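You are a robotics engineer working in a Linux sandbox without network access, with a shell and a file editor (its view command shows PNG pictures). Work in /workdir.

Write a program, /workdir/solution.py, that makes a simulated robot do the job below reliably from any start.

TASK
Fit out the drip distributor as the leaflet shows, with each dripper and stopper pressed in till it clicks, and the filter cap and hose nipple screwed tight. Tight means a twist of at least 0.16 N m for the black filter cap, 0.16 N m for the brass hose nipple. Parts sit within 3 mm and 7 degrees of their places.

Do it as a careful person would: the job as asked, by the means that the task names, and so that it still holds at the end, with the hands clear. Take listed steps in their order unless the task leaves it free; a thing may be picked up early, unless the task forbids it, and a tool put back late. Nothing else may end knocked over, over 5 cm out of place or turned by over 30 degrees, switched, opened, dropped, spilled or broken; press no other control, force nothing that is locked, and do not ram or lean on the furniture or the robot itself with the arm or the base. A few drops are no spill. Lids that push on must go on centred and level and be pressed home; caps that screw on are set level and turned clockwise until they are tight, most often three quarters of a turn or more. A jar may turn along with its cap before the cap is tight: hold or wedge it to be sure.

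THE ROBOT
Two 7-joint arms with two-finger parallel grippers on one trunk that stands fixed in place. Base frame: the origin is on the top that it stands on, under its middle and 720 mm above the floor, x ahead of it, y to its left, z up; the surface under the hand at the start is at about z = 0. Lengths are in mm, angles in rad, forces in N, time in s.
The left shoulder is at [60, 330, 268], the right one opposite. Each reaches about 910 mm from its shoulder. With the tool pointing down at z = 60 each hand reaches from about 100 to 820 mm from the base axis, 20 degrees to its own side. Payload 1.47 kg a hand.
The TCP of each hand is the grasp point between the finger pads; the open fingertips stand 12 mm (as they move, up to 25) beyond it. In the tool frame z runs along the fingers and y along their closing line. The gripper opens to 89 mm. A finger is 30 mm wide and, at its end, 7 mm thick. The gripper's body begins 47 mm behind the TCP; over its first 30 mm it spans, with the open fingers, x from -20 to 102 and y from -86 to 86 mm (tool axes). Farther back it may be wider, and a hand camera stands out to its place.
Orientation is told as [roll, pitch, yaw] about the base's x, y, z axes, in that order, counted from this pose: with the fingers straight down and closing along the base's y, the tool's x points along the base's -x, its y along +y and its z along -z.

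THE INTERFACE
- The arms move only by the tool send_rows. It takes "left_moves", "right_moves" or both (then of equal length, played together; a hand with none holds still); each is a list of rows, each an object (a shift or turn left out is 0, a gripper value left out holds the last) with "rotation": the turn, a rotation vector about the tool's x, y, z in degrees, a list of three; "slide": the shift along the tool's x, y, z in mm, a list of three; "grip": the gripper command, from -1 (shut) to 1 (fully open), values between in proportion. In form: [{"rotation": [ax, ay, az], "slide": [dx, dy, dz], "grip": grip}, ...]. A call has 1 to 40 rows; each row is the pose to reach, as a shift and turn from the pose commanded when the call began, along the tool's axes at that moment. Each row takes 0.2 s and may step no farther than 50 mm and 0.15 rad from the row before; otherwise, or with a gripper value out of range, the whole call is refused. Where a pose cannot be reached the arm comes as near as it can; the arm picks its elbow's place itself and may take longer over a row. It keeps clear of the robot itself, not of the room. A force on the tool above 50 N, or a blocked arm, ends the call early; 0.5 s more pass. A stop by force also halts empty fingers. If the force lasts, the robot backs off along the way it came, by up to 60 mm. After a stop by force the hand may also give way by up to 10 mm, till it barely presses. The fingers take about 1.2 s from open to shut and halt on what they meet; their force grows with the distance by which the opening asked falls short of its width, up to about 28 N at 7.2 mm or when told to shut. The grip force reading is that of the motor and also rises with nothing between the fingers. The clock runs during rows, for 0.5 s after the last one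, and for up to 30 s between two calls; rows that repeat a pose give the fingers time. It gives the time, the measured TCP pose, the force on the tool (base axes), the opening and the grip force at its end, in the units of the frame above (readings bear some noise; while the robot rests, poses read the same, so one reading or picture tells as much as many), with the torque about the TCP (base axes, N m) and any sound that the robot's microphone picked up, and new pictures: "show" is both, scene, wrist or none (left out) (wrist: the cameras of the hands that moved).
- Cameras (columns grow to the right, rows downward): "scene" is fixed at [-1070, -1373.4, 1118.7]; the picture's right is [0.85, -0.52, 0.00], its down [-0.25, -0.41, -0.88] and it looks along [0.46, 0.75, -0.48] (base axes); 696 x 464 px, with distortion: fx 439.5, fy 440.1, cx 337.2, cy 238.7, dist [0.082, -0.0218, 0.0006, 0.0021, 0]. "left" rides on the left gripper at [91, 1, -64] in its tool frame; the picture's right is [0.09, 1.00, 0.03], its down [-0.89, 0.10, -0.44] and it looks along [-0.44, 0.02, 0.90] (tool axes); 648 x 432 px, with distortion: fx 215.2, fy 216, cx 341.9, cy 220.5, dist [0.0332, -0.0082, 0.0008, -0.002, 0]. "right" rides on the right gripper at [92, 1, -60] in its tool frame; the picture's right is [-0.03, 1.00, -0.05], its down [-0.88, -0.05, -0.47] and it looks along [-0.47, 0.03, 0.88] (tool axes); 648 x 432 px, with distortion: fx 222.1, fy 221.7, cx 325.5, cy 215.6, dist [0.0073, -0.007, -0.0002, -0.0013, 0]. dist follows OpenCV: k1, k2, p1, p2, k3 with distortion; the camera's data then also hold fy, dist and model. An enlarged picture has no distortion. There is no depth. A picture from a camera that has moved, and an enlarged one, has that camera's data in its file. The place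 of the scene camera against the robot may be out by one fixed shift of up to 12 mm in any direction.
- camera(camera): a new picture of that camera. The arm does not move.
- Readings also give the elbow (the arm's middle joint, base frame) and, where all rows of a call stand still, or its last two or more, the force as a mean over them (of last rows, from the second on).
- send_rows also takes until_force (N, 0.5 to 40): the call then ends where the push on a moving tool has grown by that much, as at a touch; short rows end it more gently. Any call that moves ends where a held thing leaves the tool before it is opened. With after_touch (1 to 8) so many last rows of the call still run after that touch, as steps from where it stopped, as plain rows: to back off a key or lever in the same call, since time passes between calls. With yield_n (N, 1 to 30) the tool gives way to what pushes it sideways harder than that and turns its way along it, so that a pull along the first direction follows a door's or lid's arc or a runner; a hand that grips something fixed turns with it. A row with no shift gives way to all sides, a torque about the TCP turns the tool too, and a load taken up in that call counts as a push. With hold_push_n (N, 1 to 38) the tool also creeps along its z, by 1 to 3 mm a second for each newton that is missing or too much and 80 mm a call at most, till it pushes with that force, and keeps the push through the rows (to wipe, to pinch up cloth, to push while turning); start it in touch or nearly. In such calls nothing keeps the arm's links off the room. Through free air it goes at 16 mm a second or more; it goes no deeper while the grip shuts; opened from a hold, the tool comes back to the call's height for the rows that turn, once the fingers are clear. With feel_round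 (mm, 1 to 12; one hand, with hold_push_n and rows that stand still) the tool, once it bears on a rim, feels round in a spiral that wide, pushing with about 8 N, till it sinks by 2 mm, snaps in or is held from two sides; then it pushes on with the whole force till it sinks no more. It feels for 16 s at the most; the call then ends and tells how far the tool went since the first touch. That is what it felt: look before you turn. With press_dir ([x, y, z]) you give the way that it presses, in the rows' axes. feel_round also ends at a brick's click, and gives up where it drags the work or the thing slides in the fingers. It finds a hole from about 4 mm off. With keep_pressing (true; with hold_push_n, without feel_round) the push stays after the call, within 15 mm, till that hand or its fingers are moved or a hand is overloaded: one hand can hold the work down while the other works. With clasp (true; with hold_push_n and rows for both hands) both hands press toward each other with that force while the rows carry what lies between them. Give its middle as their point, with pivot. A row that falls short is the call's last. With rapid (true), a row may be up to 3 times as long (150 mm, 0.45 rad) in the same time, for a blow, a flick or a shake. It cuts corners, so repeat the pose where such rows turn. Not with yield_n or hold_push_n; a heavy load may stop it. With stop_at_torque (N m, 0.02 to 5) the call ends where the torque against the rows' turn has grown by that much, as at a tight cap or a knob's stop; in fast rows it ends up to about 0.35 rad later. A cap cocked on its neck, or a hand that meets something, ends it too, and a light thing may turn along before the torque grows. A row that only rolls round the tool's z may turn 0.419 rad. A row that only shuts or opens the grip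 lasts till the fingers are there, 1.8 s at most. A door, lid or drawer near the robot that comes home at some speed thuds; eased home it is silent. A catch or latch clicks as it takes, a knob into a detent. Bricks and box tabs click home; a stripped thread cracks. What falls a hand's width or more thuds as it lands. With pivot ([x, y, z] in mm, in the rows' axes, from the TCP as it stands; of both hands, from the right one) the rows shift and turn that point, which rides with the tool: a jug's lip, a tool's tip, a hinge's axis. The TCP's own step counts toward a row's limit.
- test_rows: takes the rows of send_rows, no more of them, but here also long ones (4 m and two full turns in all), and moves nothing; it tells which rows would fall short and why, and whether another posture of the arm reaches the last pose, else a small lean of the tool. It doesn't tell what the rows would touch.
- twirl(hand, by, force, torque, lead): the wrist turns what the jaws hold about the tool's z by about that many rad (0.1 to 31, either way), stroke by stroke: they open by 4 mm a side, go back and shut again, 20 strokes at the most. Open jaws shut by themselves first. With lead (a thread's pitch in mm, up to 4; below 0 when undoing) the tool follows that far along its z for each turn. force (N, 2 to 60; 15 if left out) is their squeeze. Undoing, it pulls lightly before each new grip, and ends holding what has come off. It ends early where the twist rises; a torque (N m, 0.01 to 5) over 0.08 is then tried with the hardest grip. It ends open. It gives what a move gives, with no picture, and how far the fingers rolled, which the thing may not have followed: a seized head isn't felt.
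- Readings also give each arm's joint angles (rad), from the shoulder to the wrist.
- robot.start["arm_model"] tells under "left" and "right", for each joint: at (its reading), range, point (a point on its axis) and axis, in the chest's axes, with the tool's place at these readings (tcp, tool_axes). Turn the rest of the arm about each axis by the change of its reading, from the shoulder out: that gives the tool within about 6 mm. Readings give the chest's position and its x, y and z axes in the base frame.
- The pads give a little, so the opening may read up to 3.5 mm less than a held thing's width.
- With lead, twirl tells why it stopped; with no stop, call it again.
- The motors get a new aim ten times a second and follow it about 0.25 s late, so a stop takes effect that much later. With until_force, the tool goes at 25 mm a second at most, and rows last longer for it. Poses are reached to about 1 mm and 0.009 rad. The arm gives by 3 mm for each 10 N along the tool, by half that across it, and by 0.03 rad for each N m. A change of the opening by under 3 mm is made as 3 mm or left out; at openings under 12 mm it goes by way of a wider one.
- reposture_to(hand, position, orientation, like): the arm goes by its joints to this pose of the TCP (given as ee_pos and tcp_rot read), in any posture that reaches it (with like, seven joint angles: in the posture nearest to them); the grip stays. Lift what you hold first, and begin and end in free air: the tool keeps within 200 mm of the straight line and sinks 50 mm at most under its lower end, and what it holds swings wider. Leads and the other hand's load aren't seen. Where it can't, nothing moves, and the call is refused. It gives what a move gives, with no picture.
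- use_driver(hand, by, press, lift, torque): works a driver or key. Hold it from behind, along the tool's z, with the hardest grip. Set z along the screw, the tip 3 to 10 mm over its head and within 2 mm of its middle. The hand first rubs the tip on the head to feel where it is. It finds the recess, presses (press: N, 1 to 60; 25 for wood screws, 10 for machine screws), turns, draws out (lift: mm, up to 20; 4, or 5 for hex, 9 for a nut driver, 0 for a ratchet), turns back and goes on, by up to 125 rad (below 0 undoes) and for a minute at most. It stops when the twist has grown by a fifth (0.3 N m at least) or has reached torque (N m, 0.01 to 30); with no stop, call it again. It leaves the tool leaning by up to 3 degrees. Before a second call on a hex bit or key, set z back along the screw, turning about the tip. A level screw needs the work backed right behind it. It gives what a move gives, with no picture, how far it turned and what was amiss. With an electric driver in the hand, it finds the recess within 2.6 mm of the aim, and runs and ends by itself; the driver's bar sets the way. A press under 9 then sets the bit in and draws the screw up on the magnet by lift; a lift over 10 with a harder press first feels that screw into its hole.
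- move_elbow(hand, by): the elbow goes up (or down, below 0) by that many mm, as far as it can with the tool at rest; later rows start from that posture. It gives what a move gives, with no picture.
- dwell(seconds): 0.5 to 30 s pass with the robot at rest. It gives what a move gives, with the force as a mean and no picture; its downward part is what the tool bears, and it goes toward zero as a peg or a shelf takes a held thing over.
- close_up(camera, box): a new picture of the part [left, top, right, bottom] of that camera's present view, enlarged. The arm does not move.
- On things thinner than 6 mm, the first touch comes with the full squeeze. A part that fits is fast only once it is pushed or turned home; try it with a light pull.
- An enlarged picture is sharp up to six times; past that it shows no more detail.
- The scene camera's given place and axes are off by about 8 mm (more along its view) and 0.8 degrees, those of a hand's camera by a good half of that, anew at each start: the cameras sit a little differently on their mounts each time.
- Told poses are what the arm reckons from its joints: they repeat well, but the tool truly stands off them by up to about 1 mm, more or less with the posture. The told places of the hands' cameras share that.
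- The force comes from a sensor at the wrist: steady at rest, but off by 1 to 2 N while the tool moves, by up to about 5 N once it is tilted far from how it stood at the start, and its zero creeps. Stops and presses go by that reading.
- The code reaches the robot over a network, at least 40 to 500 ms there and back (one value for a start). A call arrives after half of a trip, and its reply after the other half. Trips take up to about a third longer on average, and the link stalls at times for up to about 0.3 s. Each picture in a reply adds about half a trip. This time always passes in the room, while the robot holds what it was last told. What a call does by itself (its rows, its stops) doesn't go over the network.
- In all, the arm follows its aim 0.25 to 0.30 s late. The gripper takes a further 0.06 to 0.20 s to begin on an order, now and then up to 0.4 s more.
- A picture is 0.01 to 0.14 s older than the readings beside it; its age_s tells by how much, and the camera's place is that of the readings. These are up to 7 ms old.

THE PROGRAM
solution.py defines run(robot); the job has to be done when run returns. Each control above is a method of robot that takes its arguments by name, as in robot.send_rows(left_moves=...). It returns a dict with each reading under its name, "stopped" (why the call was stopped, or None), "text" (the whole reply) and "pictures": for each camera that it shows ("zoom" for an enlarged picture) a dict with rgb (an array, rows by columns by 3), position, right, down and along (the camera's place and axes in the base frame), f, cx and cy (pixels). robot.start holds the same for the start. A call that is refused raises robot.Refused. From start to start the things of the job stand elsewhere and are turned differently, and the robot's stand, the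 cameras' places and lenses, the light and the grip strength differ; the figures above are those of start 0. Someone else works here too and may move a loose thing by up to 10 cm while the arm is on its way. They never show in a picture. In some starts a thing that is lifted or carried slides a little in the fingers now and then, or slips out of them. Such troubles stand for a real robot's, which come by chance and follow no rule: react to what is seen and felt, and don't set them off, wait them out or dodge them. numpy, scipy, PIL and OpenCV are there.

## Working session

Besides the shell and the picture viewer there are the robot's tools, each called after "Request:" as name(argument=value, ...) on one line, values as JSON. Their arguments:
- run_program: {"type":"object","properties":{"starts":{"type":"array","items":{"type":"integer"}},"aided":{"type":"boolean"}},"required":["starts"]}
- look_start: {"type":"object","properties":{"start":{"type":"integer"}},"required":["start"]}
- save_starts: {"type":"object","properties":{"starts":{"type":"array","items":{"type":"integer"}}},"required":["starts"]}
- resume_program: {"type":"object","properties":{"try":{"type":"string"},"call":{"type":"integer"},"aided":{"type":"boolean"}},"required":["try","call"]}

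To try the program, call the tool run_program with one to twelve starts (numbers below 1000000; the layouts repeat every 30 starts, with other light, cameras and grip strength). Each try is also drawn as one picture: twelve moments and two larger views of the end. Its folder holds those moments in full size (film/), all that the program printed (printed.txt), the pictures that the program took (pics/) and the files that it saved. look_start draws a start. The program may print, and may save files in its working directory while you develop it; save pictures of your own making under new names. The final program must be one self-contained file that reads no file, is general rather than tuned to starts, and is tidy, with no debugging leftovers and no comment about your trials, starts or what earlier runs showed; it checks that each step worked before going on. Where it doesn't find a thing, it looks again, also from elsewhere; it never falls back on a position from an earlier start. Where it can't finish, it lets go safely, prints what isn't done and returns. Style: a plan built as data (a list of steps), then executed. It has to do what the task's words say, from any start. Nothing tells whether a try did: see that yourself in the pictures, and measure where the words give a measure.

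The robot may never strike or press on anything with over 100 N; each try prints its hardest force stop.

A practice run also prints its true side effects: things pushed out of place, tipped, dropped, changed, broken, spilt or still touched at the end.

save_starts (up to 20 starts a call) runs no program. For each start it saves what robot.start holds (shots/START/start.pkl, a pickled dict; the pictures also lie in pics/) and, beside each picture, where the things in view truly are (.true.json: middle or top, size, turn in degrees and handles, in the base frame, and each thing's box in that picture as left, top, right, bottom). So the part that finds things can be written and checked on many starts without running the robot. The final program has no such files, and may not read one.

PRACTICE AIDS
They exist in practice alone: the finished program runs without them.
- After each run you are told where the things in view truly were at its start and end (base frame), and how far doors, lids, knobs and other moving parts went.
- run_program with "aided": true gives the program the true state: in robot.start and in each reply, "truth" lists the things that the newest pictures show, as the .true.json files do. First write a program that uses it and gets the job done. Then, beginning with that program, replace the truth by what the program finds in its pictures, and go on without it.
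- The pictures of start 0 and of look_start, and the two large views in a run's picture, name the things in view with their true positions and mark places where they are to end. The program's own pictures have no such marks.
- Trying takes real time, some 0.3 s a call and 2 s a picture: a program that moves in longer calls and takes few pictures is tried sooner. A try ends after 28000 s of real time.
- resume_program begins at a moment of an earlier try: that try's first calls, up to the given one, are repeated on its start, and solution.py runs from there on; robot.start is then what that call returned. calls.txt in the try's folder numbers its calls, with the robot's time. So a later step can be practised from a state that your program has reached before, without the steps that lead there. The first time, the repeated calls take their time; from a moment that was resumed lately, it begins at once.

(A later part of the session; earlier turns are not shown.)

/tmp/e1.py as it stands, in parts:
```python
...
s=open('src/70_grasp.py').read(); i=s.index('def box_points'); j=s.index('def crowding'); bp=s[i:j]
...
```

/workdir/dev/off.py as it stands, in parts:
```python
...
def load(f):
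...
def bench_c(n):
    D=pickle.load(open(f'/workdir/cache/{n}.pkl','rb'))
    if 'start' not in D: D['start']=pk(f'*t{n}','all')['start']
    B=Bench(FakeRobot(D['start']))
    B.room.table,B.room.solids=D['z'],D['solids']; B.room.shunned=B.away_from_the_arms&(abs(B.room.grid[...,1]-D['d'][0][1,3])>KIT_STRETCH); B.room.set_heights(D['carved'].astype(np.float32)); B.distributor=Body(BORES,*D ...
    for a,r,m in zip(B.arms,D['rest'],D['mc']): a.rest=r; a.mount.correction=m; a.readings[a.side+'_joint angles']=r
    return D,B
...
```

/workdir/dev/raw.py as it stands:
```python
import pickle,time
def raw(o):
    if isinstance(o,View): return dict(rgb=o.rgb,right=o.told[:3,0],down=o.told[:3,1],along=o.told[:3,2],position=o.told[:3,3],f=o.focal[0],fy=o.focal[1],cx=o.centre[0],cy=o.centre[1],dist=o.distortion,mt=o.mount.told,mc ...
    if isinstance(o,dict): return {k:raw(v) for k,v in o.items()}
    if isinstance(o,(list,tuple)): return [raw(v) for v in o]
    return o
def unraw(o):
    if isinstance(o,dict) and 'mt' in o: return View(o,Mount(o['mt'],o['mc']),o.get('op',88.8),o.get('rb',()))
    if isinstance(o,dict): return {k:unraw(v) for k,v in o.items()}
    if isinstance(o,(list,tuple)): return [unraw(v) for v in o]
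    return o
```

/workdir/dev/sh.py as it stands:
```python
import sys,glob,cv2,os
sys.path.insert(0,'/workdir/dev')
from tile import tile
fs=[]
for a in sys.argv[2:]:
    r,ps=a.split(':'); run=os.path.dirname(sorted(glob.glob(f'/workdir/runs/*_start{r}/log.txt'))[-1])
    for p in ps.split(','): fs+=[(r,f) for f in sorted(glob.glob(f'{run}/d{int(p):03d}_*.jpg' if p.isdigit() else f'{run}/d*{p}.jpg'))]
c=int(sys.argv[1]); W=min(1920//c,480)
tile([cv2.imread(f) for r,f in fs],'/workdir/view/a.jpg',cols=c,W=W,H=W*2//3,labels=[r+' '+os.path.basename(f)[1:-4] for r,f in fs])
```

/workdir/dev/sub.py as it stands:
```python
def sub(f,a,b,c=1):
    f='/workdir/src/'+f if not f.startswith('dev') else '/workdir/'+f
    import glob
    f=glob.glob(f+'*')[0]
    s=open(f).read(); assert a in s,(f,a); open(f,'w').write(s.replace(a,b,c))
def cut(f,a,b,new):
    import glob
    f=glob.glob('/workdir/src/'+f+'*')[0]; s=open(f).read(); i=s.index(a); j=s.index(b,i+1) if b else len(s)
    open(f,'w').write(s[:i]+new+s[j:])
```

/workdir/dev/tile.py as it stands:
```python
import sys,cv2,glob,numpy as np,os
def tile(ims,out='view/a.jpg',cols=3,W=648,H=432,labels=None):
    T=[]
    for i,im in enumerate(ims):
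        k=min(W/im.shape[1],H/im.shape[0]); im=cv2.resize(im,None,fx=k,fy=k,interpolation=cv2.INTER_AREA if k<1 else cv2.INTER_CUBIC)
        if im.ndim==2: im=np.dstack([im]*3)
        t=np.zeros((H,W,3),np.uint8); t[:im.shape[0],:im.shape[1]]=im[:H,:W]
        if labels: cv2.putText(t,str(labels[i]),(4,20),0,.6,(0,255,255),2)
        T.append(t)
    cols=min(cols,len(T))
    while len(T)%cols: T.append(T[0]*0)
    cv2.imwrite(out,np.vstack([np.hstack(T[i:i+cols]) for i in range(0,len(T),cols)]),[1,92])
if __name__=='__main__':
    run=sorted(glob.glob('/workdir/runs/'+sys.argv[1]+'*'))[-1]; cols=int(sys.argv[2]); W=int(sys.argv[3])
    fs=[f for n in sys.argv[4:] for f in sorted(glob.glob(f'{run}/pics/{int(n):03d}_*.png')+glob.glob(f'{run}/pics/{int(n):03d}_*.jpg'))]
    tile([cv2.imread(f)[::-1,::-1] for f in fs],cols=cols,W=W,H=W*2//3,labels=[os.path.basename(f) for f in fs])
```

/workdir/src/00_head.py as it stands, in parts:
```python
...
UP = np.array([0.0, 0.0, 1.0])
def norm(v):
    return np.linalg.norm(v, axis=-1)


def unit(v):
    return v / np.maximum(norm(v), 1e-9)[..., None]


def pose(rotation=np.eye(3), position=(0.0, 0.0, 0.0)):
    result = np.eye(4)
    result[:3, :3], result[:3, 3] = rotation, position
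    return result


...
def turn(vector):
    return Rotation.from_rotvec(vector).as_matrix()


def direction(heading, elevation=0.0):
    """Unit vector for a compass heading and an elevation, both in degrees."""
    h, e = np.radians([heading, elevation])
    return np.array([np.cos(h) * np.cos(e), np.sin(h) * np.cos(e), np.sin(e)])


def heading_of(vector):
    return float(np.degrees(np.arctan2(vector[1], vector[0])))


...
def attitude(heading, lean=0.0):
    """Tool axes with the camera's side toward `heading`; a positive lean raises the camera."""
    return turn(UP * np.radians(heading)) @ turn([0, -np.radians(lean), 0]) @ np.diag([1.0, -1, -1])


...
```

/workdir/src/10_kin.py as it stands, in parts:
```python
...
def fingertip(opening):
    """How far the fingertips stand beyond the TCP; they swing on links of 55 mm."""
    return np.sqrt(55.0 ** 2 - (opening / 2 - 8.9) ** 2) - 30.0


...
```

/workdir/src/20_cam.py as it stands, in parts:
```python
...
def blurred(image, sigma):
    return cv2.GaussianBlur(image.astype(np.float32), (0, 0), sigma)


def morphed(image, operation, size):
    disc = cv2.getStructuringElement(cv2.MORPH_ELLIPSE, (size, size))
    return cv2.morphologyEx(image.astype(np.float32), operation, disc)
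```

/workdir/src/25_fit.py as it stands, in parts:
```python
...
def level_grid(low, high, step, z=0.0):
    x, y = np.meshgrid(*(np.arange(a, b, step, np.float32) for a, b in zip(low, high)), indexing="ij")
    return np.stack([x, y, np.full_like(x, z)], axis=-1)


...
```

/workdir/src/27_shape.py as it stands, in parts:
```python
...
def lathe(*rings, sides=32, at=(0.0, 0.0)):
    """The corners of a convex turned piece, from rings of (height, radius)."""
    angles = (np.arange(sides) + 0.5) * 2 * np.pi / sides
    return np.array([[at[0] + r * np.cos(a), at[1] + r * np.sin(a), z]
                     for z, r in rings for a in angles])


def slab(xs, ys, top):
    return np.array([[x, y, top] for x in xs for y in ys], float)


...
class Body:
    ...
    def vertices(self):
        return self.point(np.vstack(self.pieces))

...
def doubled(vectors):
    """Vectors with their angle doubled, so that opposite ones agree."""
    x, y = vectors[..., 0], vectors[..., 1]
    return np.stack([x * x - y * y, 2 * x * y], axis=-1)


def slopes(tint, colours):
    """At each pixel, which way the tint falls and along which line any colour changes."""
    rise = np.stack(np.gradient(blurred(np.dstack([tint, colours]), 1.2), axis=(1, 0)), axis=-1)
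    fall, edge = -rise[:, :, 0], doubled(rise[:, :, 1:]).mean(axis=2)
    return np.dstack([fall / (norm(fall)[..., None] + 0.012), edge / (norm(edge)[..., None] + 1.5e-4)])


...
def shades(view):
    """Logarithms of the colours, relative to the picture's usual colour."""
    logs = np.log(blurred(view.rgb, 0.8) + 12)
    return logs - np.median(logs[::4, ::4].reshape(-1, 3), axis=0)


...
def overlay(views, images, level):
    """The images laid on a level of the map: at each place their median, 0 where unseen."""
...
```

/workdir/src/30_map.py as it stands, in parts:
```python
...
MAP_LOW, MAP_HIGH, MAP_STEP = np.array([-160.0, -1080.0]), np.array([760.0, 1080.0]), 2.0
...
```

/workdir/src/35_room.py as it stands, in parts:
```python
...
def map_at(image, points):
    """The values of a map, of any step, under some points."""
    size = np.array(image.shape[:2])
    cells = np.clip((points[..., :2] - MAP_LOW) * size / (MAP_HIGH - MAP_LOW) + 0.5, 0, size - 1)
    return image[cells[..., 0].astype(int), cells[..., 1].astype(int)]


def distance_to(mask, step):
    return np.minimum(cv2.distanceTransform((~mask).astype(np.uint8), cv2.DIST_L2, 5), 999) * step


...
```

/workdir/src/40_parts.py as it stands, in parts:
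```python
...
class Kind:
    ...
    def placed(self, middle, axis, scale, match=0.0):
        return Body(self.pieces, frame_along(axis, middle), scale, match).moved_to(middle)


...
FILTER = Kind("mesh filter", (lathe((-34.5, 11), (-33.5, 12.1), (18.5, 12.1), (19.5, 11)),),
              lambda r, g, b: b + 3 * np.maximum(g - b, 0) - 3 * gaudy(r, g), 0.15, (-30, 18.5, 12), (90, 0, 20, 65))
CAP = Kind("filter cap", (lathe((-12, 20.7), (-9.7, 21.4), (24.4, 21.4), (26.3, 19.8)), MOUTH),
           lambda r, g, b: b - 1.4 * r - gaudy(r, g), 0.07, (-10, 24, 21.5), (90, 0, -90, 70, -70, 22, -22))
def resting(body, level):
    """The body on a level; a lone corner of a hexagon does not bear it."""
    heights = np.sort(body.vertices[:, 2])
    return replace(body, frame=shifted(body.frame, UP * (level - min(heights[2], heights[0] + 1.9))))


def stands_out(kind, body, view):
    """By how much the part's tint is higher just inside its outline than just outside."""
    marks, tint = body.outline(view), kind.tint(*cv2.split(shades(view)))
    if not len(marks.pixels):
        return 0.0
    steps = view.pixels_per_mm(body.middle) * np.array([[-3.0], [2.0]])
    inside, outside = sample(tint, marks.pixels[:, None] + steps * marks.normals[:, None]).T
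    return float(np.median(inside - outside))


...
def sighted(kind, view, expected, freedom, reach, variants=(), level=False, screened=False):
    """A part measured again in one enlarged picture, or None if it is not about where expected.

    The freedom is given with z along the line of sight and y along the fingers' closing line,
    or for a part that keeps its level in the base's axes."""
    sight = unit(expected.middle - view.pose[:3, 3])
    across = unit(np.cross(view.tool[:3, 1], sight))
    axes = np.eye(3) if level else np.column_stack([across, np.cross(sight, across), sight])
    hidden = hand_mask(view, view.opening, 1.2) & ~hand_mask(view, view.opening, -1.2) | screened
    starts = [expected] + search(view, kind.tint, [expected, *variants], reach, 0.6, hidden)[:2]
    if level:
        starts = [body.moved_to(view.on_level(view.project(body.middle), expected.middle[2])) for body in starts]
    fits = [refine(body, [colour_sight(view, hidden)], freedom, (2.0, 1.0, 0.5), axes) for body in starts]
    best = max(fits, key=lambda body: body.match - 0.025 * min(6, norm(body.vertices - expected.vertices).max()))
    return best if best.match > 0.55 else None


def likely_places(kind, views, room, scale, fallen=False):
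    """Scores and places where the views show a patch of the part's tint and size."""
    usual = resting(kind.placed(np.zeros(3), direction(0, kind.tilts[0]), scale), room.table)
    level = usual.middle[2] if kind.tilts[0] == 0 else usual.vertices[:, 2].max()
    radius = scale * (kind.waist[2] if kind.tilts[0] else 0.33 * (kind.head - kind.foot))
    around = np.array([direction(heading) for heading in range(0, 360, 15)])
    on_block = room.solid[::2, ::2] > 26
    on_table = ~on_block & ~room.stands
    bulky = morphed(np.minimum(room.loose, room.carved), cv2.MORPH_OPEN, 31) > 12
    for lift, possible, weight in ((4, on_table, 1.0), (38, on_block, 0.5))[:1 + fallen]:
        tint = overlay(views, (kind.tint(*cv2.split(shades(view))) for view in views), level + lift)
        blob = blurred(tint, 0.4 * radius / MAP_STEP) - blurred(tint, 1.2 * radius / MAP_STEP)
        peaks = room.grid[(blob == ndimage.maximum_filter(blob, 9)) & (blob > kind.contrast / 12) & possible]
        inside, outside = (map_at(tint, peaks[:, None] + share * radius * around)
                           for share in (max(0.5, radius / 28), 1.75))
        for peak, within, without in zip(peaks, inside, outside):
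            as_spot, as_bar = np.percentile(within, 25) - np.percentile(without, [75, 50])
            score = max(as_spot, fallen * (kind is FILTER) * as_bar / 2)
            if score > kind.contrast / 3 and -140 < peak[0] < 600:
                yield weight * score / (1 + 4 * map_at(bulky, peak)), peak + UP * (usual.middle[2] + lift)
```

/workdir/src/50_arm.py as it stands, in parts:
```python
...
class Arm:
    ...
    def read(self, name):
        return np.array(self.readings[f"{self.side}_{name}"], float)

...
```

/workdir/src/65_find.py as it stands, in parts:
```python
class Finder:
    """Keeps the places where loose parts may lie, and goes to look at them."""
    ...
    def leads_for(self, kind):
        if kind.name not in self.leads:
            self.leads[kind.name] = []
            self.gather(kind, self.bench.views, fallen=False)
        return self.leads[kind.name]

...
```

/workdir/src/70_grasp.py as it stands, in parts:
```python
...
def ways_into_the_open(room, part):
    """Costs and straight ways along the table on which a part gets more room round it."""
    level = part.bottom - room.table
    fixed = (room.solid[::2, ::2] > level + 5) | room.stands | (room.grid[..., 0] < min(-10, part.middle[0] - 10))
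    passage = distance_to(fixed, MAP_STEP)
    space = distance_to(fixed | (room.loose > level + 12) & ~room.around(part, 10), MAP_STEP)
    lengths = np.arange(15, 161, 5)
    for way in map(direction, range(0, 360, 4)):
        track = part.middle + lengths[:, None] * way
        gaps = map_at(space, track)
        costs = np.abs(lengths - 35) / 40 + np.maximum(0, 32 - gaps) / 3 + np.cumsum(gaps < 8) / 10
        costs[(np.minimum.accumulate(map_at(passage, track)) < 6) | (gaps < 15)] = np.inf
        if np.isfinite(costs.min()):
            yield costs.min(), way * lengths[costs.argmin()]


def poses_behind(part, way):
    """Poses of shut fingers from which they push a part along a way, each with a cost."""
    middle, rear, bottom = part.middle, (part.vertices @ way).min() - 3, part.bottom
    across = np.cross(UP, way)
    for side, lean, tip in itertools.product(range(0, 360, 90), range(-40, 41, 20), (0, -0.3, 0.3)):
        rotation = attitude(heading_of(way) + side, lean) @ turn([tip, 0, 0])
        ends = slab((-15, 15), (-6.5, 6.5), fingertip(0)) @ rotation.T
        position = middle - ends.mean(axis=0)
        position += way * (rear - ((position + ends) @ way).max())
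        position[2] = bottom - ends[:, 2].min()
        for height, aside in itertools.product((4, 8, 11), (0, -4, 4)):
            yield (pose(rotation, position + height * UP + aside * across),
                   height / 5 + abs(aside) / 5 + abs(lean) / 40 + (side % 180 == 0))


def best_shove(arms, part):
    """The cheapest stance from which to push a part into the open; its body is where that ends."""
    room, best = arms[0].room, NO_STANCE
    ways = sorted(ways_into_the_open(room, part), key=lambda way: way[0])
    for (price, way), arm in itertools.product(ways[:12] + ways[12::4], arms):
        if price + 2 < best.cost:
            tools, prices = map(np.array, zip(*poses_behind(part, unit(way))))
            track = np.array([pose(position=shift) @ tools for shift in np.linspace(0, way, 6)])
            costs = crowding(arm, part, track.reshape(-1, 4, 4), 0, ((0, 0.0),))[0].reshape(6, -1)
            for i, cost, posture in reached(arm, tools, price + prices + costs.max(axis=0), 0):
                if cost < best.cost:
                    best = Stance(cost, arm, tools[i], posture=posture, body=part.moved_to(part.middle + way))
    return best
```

```bash
cd /workdir && grep -B4 -A3 'no longer where' runs/042_start{51,75,77,78,79}/log.txt -h | grep -v carry | tr -s ' ' | cut -c1-140; cat dev/log.py
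```

```text
600 STEP red dripper at the back port 1
616 identify red dripper [ 76. -458. 4.5] [ 67.9 -461.4 0.5] h-133 e0 m0.94 #19
616 choose right 5.16 direct phi50 skew-0 play16
624 hover [ 0.5 1. -0. ] [0. 0. 2.6] m0.77 s0.00 #20
624 TROUBLE the red dripper is no longer where it was
638 identify red dripper [ 67.9 -461.4 0.5] None #21
644 identify red dripper [ 6. -466. 4.5] [ -1.1 -468.3 0.5] h-158 e0 m0.97 #22
644 choose right 4.8 direct phi50 skew-0 play16
--
1140 STEP red dripper at the front port 3
1153 identify red dripper [ 228. -634. 9.8] [ 224.7 -639.5 5.8] h-119 e0 m0.96 #49
1153 choose right 6.17 rough phi90 skew0 play10
1160 hover [-12.2 -7. -0. ] [ 0. 0. -8.7] m0.99 s0.98 #50
1160 TROUBLE the red dripper is no longer where it was
1173 identify red dripper [ 224.7 -639.5 5.8] None #51
1181 identify red dripper [ 178. -666. 9.8] [ 171.4 -668.6 5.8] h-141 e0 m0.97 #52
1181 choose right 4.55 direct phi-30 skew0 play16
--
129 STEP hose nipple at the inlet
151 identify hose nipple [ 76. -106. 13.4] [ 71.1 -111.8 9.4] h53 e0 m0.95 #1
151 choose left 6.83 rough phi105 skew-0 play16
172 hover [0.4 0.5 0. ] [0. 0. 0.1] m0.72 s0.00 #2
172 TROUBLE the hose nipple is no longer where it was
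204 identify hose nipple [ 71.1 -111.8 9.4] None #3
212 identify hose nipple [122. -32. 13.4] [122.9 -29.8 9.4] h54 e0 m0.92 #4
212 choose left 8.52 rough phi70 skew-72 play16
--
497 STEP filter cap at the well
512 identify filter cap [404. 464. 18.6] [405.8 463.8 14.6] h171 e90 m0.89 #15
512 choose left 1.57 direct phi-15 skew-0 play16
522 hover None #16
522 TROUBLE the filter cap is no longer where it was
538 identify filter cap [405.8 463.8 14.6] [406. 463.6 14.6] h173 e90 m0.92 #17
538 choose left 1.85 direct phi-30 skew-0 play16
550 hover [ 1.3 0.6 -0.1] [ 0. -0. 0.] m0.58 s0.47 #18
--
1422 STEP white stopper at the front port 2
1435 identify white stopper [426. 266. 11.] [425.1 264.8 7. ] h-112 e0 m1.00 #72
1435 choose left 5.62 rough phi90 skew-0 play16
1442 hover [ 0.3 -0.6 0. ] [ 0. 0. -1.7] m0.81 s-0.00 #73
1442 TROUBLE the white stopper is no longer where it was
1456 identify white stopper [425.1 264.8 7. ] None #74
1464 identify white stopper [386. 296. 11.] [385.8 293.7 7. ] h-76 e0 m1.00 #75
1464 choose left 5.94 rough phi75 skew-0 play16
import traceback,functools
LOGF=open('log.txt','w',buffering=1); PICS=[]; CLK=[0]
def log(*a): print(f'{CLK[0]:.0f}',*[np.round(x,2) if isinstance(x,(float,np.floating)) else x for x in a],file=LOGF)
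def wrap(owner,name,after):
    f=owner[name] if isinstance(owner,dict) else getattr(owner,name)
    def g(*a,**k):
        r=f(*a,**k); after(r,*a,**k); return r
    owner.__setitem__(name,g) if isinstance(owner,dict) else setattr(owner,name,g)
def _ti(s,m): Exception.__init__(s,m); log('TROUBLE',m[:150])
Trouble.__init__=_ti
def _c(r,a,c,**k):
    CLK[0]=r.get('clock',CLK[0])
    if r.get('heard'): log('  HEARD',r['heard'],c)
    if k.get('stop_at_torque'): log('  twirl',a.tool[:3,3],round(heading_of(a.tool[:3,0])),len(k[a.side+'_moves']),a.opening,a.read('contact_force'),round(a.read('torque')[2],2),(r['stopped'] or '')[:70])
    if c=='twirl': log('  twirl',a.tool[:3,3],round(heading_of(a.tool[:3,0])),[l[:200] for l in r['text'].split('\n') if not l.startswith(('left_','right_','chest','clock'))])
    if r.get('stopped') and not any(w in r['stopped'] for w in('as was asked','sank','amount asked')): log('  STOP',c,r['stopped'][:130],a.read('contact_force'))
wrap(Arm,'call',_c)
NP=[0]
def pic(v,tag,*bodies):
    im=(255*(v.rgb[:,:,::-1]/255.)**.7).astype('uint8').copy()
    for b,c in zip(bodies,((0,255,0),(0,0,255))):
        if b is not None:
            for p in b.outline(v).pixels[::2]: cv2.circle(im,tuple(np.round(p).astype(int).tolist()),1,c,-1)
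    NP[0]+=1; cv2.imwrite(f'd{NP[0]:03d}_{CLK[0]:.0f}_{tag}.jpg',im)
def desc(b): return 'None' if b is None else f'{b.middle} h{heading_of(b.axis):.0f} e{elevation_of(b.axis):.0f} m{b.match:.2f}'
def keep(tag,*a): pickle.dump(raw([(x.frame,x.scale) if isinstance(x,Body) else x for x in a]),open(f'k{NP[0]:03d}_{tag}.pkl','wb'))
def _id(r,k,Z,near,sc,tb): pic(Z[0],'id',r); log('identify',k.name,near,desc(r),f'#{NP[0]}'); (r is None or r.match<.75) and keep('id',k.name,Z,near,sc,tb)
wrap(globals(),'identify',_id)
def _si(r,k,v,g,fr,reach,G=(),level=False,screened=False):
    axes=np.eye(3) if level else v.tool[:3,:3]; tag='hover' if level else 'hand' if len(G)>1 else 'check'; pic(v,tag,r,g); keep(tag,k.name,v,g,axes)
    log(' ',tag,None if r is None else f'{(r.middle-g.middle)@axes} {np.degrees(np.cross(g.axis,r.axis))@axes} m{r.match:.2f} s{stands_out(k,r,v):.2f}',f'#{NP[0]}')
wrap(globals(),'sighted',_si)
def _ch(s,h,k,p,*a):
    if s.arm: x=p.axis@s.tool[:3,:3]; log(' choose',s.arm.side,s.cost,'direct' if s.direct else 'rough',f'phi{np.degrees(np.arctan2(x[0],-x[2])):.0f} skew{np.degrees(np.arcsin(x[1])):.0f} play{s.opening-s.width:.0f}')
wrap(Handler,'choose',_ch)
wrap(Handler,'take',lambda r,h,k,s:log('  took',s.arm.opening-s.width))
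wrap(Handler,'lay_down',lambda r,h,o:log('  laid'))
LAST=[None]; wrap(Arm,'close_up',lambda r,*a:LAST.__setitem__(0,r))
def _se(r,h,s,g): b=replace(h.bench.distributor,pieces=(s.rim(s.bore),)); pic(LAST[0],'seat',b.moved_to(b.middle+r.middle-g.middle),b); log('  seat',r.middle-g.middle,f'#{NP[0]}')
wrap(Handler,'seat_as_seen',_se)
wrap(Arm,'feel',lambda r,a,t,f,*x:r and log('  touch',f,a.tool[:3,3]-t[:3,3]))
wrap(Arm,'push_down',lambda r,a,f,n,*s,**k:log('  push',f,k,a.tool[:3,3],a.read('contact_force'),k and a.readings.get(f'the {a.side} tool went since the first touch')))
_sv=Bench.survey
def survey(B):
    if not cached(B,B.arms[0].robot):
        _sv(B); R=B.room
        pickle.dump(dict(f=B.arms[0].robot.start['pictures']['left']['f'],z=R.table,solids=R.solids,carved=R.carved.astype(np.uint16),d=(B.distributor.frame,B.distributor.scale),views=raw(B.views),rest=[a.rest for a in B.arms],mc=[a.mount.correction for a in B.arms],start={k:v for k,v in B.arms[0].robot.start.items() if k!='truth'}),open('cache.pkl','wb'))
    log('surveyed',B.distributor.frame[:3,3],B.distributor.scale,B.room.table)
Bench.survey=survey
_co=Fitter.carry_out
def co(F,s): log('STEP',s); return _co(F,s)
Fitter.carry_out=co
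wrap(Fitter,'touch',lambda r,*a:log('  height',r[1]))
wrap(Handler,'let_go',lambda r,h,o:None)
_run=run
def run(robot):
    _run(robot); import resource; log('END',resource.getrusage(0).ru_maxrss//1024,'MB',time.process_time())
wrap(Fitter,'over',lambda r,*a:log('  over',r[0].side,round(heading_of(r[1][:3,0])),round(elevation_of(r[1][:3,0]))))
wrap(Arm,'reaches',lambda r,a,t:r or log('  barred',a.side,t[:3,3]))
wrap(Arm,'wriggle_down',lambda r,a,*x:log('  wriggled',a.tool[:3,3],a.read('contact_force')))

wrap(globals(),'best_shove',lambda s,a,p:s.arm and log(' choose',s.arm.side,s.cost,'shove',f'phi{elevation_of(s.tool[:3,0]):.0f} skew0',s.body.middle-p.middle,round(heading_of(s.tool[:3,0])),s.tool[:3,3]))
```

```bash
cd /workdir && python dev/sh.py 4 78:16,18,34,36,38 79:60,62,64 77:42,44 75:35 98:11
```

```text
(no output)
```

View /workdir/view/a.jpg

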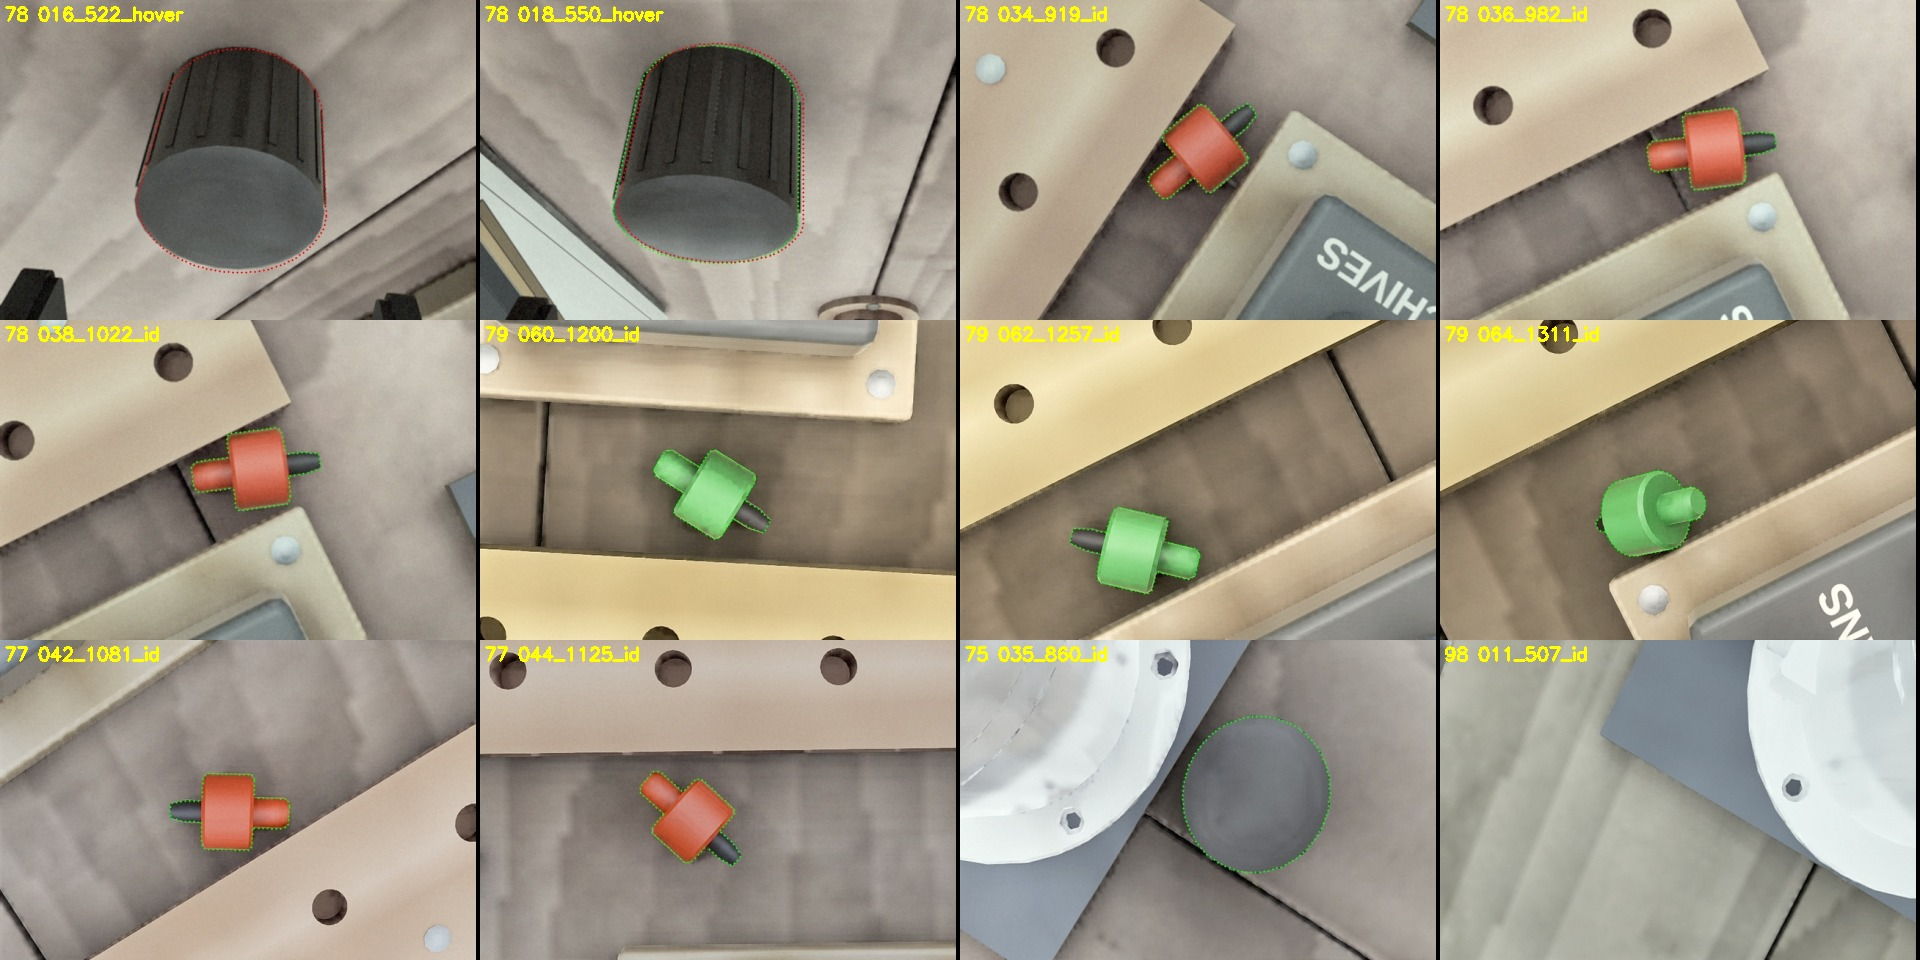

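```bash
cd /workdir && cat dev/t17.py; python - <<'E'
exec(open('dev/sub.py').read())
cut('70','def poses_behind','def best_shove','''def poses_behind(part, way):
    """Poses of shut fingers from which they push a part along a way, each with a cost."""
    middle, rear, bottom = part.middle, (part.vertices @ way).min() - 3, part.bottom
    across, face = np.cross(UP, way), slab(range(-15, 16, 3), (-6.5, 0, 6.5), fingertip(0))
    for side, lean, tip in itertools.product(range(0, 360, 90), range(-40, 41, 20), (0, -0.3, 0.3)):
        rotation = attitude(heading_of(way) + side, lean) @ turn([tip, 0, 0])
        ends = face @ rotation.T
        position = middle - ends.mean(axis=0)
        position += way * (rear - ((position + ends) @ way).max())
        position[2] = bottom - ends[:, 2].min()
        ends += position - middle
        for height, aside in itertools.product((4, 8, 11), (0, -4, 4, -12, 12)):
            in_line = ends[np.abs(ends @ across + aside) < 4.5]
            if len(in_line):
                rides_over = max(0, in_line[:, 2].min() + height)
                yield (pose(rotation, position + height * UP + aside * across),
                       height / 5 + abs(aside) / 10 + abs(lean) / 40 + (side % 180 == 0) + rides_over)


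''')
sub('70','''        gaps = map_at(space, track)
        costs = np.abs(lengths - 35) / 40 + np.maximum(0, 32 - gaps) / 3 + np.cumsum(gaps < 8) / 10
        costs[(np.minimum.accumulate(map_at(passage, track)) < 6) | (gaps < 15)] = np.inf
''','''        gaps, walls = map_at(space, track), np.minimum.accumulate(map_at(passage, track))
        costs = (np.abs(lengths - 35) / 40 + np.maximum(0, 32 - gaps) / 3
                 + np.cumsum(gaps < 8) / 10 + np.maximum(0, 16 - walls) / 3)
        costs[(walls < 6) | (gaps < 15)] = np.inf
''')
sub('40','return best if best.match > 0.55 else None','return best if best.match > (0.35 if level else 0.55) else None')
sub('40','float(np.median(inside - outside))','float(np.percentile(inside - outside, 60))')
sub('40','''        blob = blurred(tint, 0.4 * radius / MAP_STEP) - blurred(tint, 1.2 * radius / MAP_STEP)
''','''        backdrop = tint * ~room.plates
        blob = blurred(tint, 0.4 * radius / MAP_STEP) - blurred(backdrop, 1.2 * radius / MAP_STEP)
        blob *= possible
''')
sub('40',''' & (blob > kind.contrast / 12) & possible]''',''' & (blob > kind.contrast / 12)]''')
sub('40','''        inside, outside = (map_at(tint, peaks[:, None] + share * radius * around)
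                           for share in (max(0.5, radius / 28), 1.75))
''','''        inside = map_at(tint, peaks[:, None] + max(0.5, radius / 28) * radius * around)
        outside = map_at(backdrop, peaks[:, None] + 1.75 * radius * around)
''')
sub('40','backdrop = tint * ~room.plates','backdrop = tint * (distance_to(room.stands, MAP_STEP) > 12)')
E
cat > dev/t25.py <<'E'
exec(open('/workdir/dev/off.py').read())
for n,c in sorted(pickle.load(open('/tmp/caps.pkl','rb')).items()):
    if len(sys.argv)>1 and str(n) not in sys.argv: continue
    D,B=bench_c(n); F=Finder(B); L=sorted(F.leads_for(CAP),key=lambda l:-l[0])
    d=[norm((p-c)[:2]) for s,p in L]; i=int(np.argmin(d))
    print(n,'rank',i,'d',round(d[i]),round(L[i][0],2),[(round(s,2),*p[:2].astype(int).tolist()) for s,p in L[:4]])
E
python dev/t25.py | sed 's/np.float[0-9]*//g'
```

```text
exec(open('/workdir/dev/off.py').read())
def go(B,p):
    t=time.time(); s=best_shove(B.arms,p); print(round(time.time()-t,1),len(list(ways_into_the_open(B.room,p))),s.cost,s.arm and (s.arm.side,s.body.middle-p.middle,heading_of(s.tool[:3,0]),elevation_of(s.tool[:3,0]),s.tool[:3,3]))
D,B=bench_c(37); fit_upto(B,6); go(B,BLUE.placed(np.array([137.1,154.4,36.1]),direction(-160),B.distributor.scale))
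D,B=bench_c(45); fit_upto(B,8); p=BLUE.placed(np.array([271.6,-512.5,4.5]),direction(-140),B.distributor.scale); go(B,p); print(list(ways_into_the_open(B.room,p)))
R=B.room; H=np.maximum(R.solid[::2,::2],R.loose); im=hmap(H)[::-1,::-1].copy(); im[R.around(p,1)]=255
i,j=((p.middle[:2]-MAP_LOW)/2).astype(int); cv2.imwrite('view/a.jpg',cv2.resize(im[i-70:i+70,j-70:j+70][::-1,::-1],(420,420),interpolation=0))
Z=[];import re
for f in glob.glob('runs/041*/log.txt'):
    for l in open(f):
        if 'carry' in l: Z+=eval(l.split('carry')[1])
Z=np.array(Z); print(len(Z),np.percentile(Z[:,2],[25,50,75,90,97]),np.mean(Z[:,0]<0),np.mean(Z[:,0]>520))
print([f for f,j in pics('041_start45',B,620,627)])
30 rank 0 d 6 0.3 [((0.3), 170, -414), ((0.29), 144, -292), ((0.28), 8, -262), ((0.21), 148, -360)]
31 rank 1 d 1 0.31 [((0.35), 144, 282), ((0.31), 240, 804), ((0.24), 6, 262), ((0.2), 144, 364)]
32 rank 2 d 2 0.32 [((0.37), 144, 374), ((0.35), 4, 262), ((0.32), 138, 588), ((0.22), 144, 296)]
33 rank 2 d 1 0.27 [((0.47), 4, 262), ((0.33), 144, 362), ((0.27), 204, 612), ((0.24), 144, 284)]
34 rank 3 d 4 0.27 [((0.43), 8, 262), ((0.42), 142, 374), ((0.35), 142, 294), ((0.27), 404, 454)]
35 rank 3 d 3 0.35 [((0.55), 4, 262), ((0.41), 144, 296), ((0.38), 144, 362), ((0.35), 346, 318)]
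36 rank 2 d 2 0.36 [((0.58), 6, -398), ((0.37), 144, -292), ((0.36), 400, -118), ((0.3), 8, -262)]
37 rank 2 d 6 0.36 [((0.55), 6, 262), ((0.47), 6, -262), ((0.36), 34, 196), ((0.33), 144, -328)]
39 rank 5 d 4 0.21 [((0.39), 4, -262), ((0.37), -2, -398), ((0.34), 144, -296), ((0.28), 144, -376)]
40 rank 2 d 1 0.34 [((0.5), 144, 274), ((0.47), 4, 262), ((0.34), 446, 520), ((0.23), 144, 356)]
41 rank 3 d 4 0.23 [((0.38), 2, 262), ((0.37), 142, 364), ((0.36), 142, 296), ((0.23), 418, 554)]
42 rank 5 d 6 0.07 [((0.27), 8, -262), ((0.15), 144, -286), ((0.13), 146, -350), ((0.1), 564, -948)]
43 rank 3 d 4 0.4 [((0.47), 14, -262), ((0.45), 144, -292), ((0.44), 144, -370), ((0.4), 440, -198)]
44 rank 3 d 1 0.28 [((0.4), 6, -262), ((0.29), 6, 262), ((0.28), 144, -294), ((0.28), 146, 38)]
45 rank 3 d 40 0.23 [((0.32), 4, -262), ((0.3), 144, -294), ((0.25), 144, -362), ((0.23), 82, -256)]
46 rank 3 d 3 0.2 [((0.47), 6, 262), ((0.29), 142, 368), ((0.22), 142, 280), ((0.2), 328, 478)]
48 rank 1 d 3 0.31 [((0.31), 4, 262), ((0.31), 404, 464), ((0.26), 144, 362), ((0.18), 106, 246)]
50 rank 2 d 27 0.31 [((0.5), 144, 360), ((0.41), 144, 298), ((0.31), 396, 430), ((0.29), 584, 346)]
51 rank 0 d 2 0.31 [((0.31), 336, -96), ((0.24), 12, -398), ((0.24), 122, -262), ((0.19), 144, -364)]
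55 rank 3 d 4 0.14 [((0.28), 6, 262), ((0.24), 142, 372), ((0.19), 142, 290), ((0.14), 364, 568)]
67 rank 4 d 5 0.17 [((0.28), 8, -262), ((0.28), 144, -290), ((0.21), 8, 262), ((0.2), 144, -334)]
74 rank 4 d 4 0.24 [((0.34), 6, -398), ((0.29), 144, -294), ((0.26), 14, -262), ((0.25), 4, 262)]
75 rank 2 d 39 0.11 [((0.33), 144, -290), ((0.32), 8, -262), ((0.11), 82, -258), ((0.1), 4, 262)]
77 rank 3 d 5 0.32 [((0.45), 526, -804), ((0.43), 144, -284), ((0.39), 528, -660), ((0.32), 406, -220)]
78 rank 1 d 2 0.32 [((0.33), 6, 262), ((0.32), 404, 464), ((0.26), 112, 250), ((0.21), 144, 302)]
79 rank 1 d 17 0.33 [((0.36), 4, 262), ((0.33), 160, 520), ((0.29), 144, 380), ((0.21), 126, 262)]
98 rank 4 d 21 0.19 [((0.52), 2, -398), ((0.39), 144, -290), ((0.35), 4, -262), ((0.24), 144, -356)]
```

```bash
cd /workdir && cat > dev/t26.py <<'E'
exec(open('/workdir/dev/off.py').read())
ims=[];O={}
for n,c in sorted(pickle.load(open('/tmp/caps.pkl','rb')).items()):
    D,B=bench_c(n); R=B.room; sh=[shades(v) for v in B.views]
    o=np.dstack([overlay(B.views,(s[...,k] for s in sh),R.table+38*B.distributor.scale) for k in range(3)])
    O[n]=dict(o=o.astype(np.float16),c=c,sc=B.distributor.scale,solid=R.solid[::2,::2].astype(np.float16),stands=R.stands,loose=R.loose.astype(np.float16),carved=R.carved.astype(np.float16),y=B.distributor.frame[1,3])
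    i,j=((c[:2]-MAP_LOW)/2).astype(int)
    im=np.clip(np.exp(o[i-35:i+35,j-35:j+35])*150,0,255).astype('uint8')[::-1,::-1,::-1]
    im=cv2.resize(im,(210,210)); cv2.putText(im,str(n),(3,15),0,.5,(0,0,255)); ims.append(im)
ims+=[ims[0]*0]*(-len(ims)%7)
cv2.imwrite('view/a.jpg',np.vstack([np.hstack(ims[i:i+7]) for i in range(0,len(ims),7)]))
pickle.dump(O,open('/tmp/ov.pkl','wb'))
E
python dev/t26.py
```

```text
(no output)
```

View /workdir/view/a.jpg

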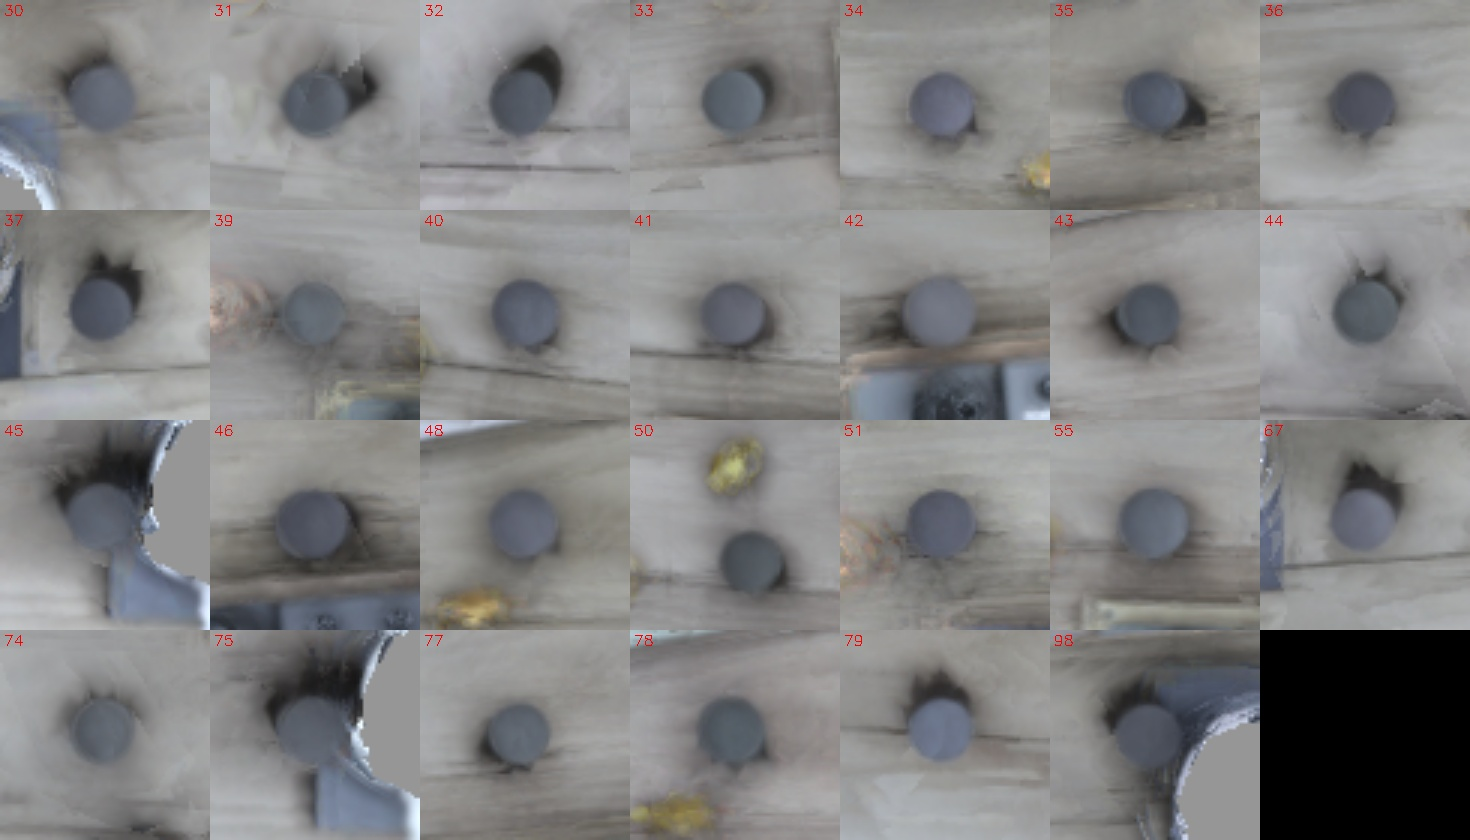

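```bash
cd /workdir && python - <<'E'
exec(open('dev/sub.py').read())
cut('40','def likely_places',None,'''def tint_map(kind, views, level):
    return overlay(views, (kind.tint(*cv2.split(shades(view))) for view in views), level)


def patches(kind, tint, grid, scale, fallen):
    """Scores and places where a map shows a patch of the part's tint and size."""
    radius = scale * (kind.waist[2] if kind.tilts[0] else 0.33 * (kind.head - kind.foot))
    blob = blurred(tint, 0.4 * radius / MAP_STEP) - blurred(tint, 1.2 * radius / MAP_STEP)
    for peak in grid[(blob == ndimage.maximum_filter(blob, 9)) & (blob > kind.contrast / 12)]:
        inside, outside = (map_at(tint, peak + lathe((0, share * radius)))
                           for share in (max(0.5, radius / 28), 1.75))
        as_spot, as_bar = np.percentile(inside, 25) - np.percentile(outside, [75, 50])
        yield max(as_spot, as_bar / 2) if fallen and kind is FILTER else as_spot, peak


def discs(tint, grid, radius):
    """Scores and places where a map shows a tinted disc, even among things of the same tint."""
    offsets = level_grid((-30, -30), (31, 31), MAP_STEP)[..., 1::-1]
    ring = np.exp(-(norm(offsets) - radius) ** 2 / 4)
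    stencil = doubled(unit(offsets)) * ring[..., None] / ring.sum()
    edges = slopes(tint, tint, 0.7)[..., 2:]
    rim = sum(cv2.filter2D(edges[..., i], -1, stencil[..., i]) for i in (0, 1))
    for peak in grid[(rim == ndimage.maximum_filter(rim, 9)) & (rim > 0.3)]:
        inside = np.percentile(map_at(tint, peak + lathe((0, radius / 4), (0, 0.7 * radius))), 10)
        yield (map_at(rim, peak) - 0.2) * min(1.0, inside / 0.25), peak


def likely_places(kind, views, room, scale, fallen=False):
    """Scores and places where a part may lie; one that has fallen may be on the distributor."""
    usual = resting(kind.placed(np.zeros(3), direction(0, kind.tilts[0]), scale), room.table)
    level = usual.vertices[:, 2].max() - 3 if kind.tilts[0] else usual.middle[2]
    on_block = room.solid[::2, ::2] > 26
    on_table = ~on_block & (distance_to(~room.stands, MAP_STEP) < 8)
    bulky = morphed(np.minimum(room.loose, room.carved), cv2.MORPH_OPEN, 31) > 12
    for lift, possible, weight in ((4, on_table, 1.0), (38, on_block, 0.5))[:1 + fallen]:
        tint = tint_map(kind, views, level + lift)
        found = list(patches(kind, tint, room.grid, scale, fallen))
        if kind is CAP:
            found = [*discs(tint, room.grid, 20.5 * scale), *((score / 2, at) for score, at in found)]
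        for score, place in found:
            if score > kind.contrast / 3 and -140 < place[0] < 600 and map_at(possible, place):
                yield (weight * score / (1 + 4 * map_at(bulky, place)),
                       place + UP * (usual.middle[2] + lift))


''')
sub('27','def slopes(tint, colours):','def slopes(tint, colours, blur=1.2):')
sub('27','np.dstack([tint, colours]), 1.2)','np.dstack([tint, colours]), blur)')
E
python dev/t25.py | sed 's/np.float[0-9]*//g'
```

```text
30 rank 0 d 6 0.58 [((0.58), 170, -414), ((0.13), 144, -292), ((0.12), 406, -1016), ((0.12), 6, -254)]
31 rank 0 d 3 0.54 [((0.54), 238, 804), ((0.14), -36, 790), ((0.14), 144, 292), ((0.11), 0, 266)]
32 rank 0 d 2 0.59 [((0.59), 138, 586), ((0.39), 372, -120), ((0.26), 2, 260), ((0.2), 210, 212)]
33 rank 0 d 2 0.58 [((0.58), 202, 610), ((0.38), 382, -122), ((0.2), 4, 256), ((0.2), 140, 376)]
34 rank 0 d 2 0.59 [((0.59), 404, 452), ((0.26), 24, 176), ((0.25), 2, 260), ((0.19), 340, -158)]
35 rank 0 d 1 0.66 [((0.66), 344, 320), ((0.28), 374, -76), ((0.24), 240, 244), ((0.22), -2, 256)]
36 rank 0 d 2 0.72 [((0.72), 400, -118), ((0.37), 368, -744), ((0.16), 0, -398), ((0.16), -78, -454)]
37 rank 0 d 4 0.59 [((0.59), 32, 196), ((0.25), 138, -338), ((0.2), 238, -388), ((0.17), 2, 266)]
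39 rank 0 d 1 0.63 [((0.63), 328, -114), ((0.3), 246, -722), ((0.15), 4, -256), ((0.15), 142, -300)]
40 rank 0 d 4 0.67 [((0.67), 442, 518), ((0.2), 2, 260), ((0.2), 358, -130), ((0.13), 204, -226)]
41 rank 0 d 0 0.53 [((0.53), 418, 550), ((0.3), -2, 264), ((0.16), 142, 298), ((0.14), 138, 386)]
42 rank 0 d 1 0.46 [((0.46), 350, -214), ((0.19), 6, -252), ((0.07), -84, 128), ((0.05), 566, -954)]
43 rank 0 d 6 0.58 [((0.58), 440, -196), ((0.57), 448, -680), ((0.18), 120, -266), ((0.17), 0, -268)]
44 rank 0 d 4 0.55 [((0.55), 146, 34), ((0.27), 246, -662), ((0.25), 86, -414), ((0.14), 214, -868)]
45 rank 0 d 5 0.32 [((0.32), 52, -238), ((0.28), 140, -370), ((0.22), 70, -250), ((0.21), 88, -254)]
46 rank 0 d 3 0.54 [((0.54), 324, 474), ((0.22), 2, 258), ((0.17), -98, 578), ((0.14), 142, 280)]
48 rank 0 d 1 0.7 [((0.7), 406, 462), ((0.27), -118, 454), ((0.2), 0, 260), ((0.12), 108, 234)]
50 rank 0 d 33 0.62 [((0.62), 392, 426), ((0.22), 138, 288), ((0.2), 138, 374), ((0.18), 252, 398)]
51 rank 0 d 1 0.73 [((0.73), 336, -98), ((0.16), 282, -720), ((0.16), 138, -322), ((0.13), 124, -260)]
55 rank 0 d 3 0.72 [((0.72), 362, 562), ((0.18), 6, 256), ((0.17), 140, 280), ((0.13), 184, -148)]
67 rank 0 d 2 0.58 [((0.58), 30, 196), ((0.21), 46, 190), ((0.12), 132, -612), ((0.12), 122, 266)]
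74 rank 0 d 1 0.67 [((0.67), 146, 38), ((0.23), 244, -670), ((0.23), 4, 266), ((0.19), 0, -392)]
75 rank 0 d 3 0.35 [((0.35), 52, -236), ((0.2), 2, -392), ((0.18), 6, -250), ((0.18), 76, -252)]
77 rank 1 d 2 0.49 [((0.5), 416, -794), ((0.49), 408, -224), ((0.2), 126, -266), ((0.2), 530, -662)]
78 rank 0 d 0 0.65 [((0.65), 406, 464), ((0.22), 2, 260), ((0.13), -116, 456), ((0.12), -84, 710)]
79 rank 0 d 1 0.53 [((0.53), 144, 520), ((0.21), 2, 256), ((0.18), 124, 262), ((0.16), 160, 520)]
98 rank 0 d 2 0.45 [((0.45), 110, -250), ((0.41), 290, -786), ((0.25), -4, -402), ((0.13), -2, -268)]
```

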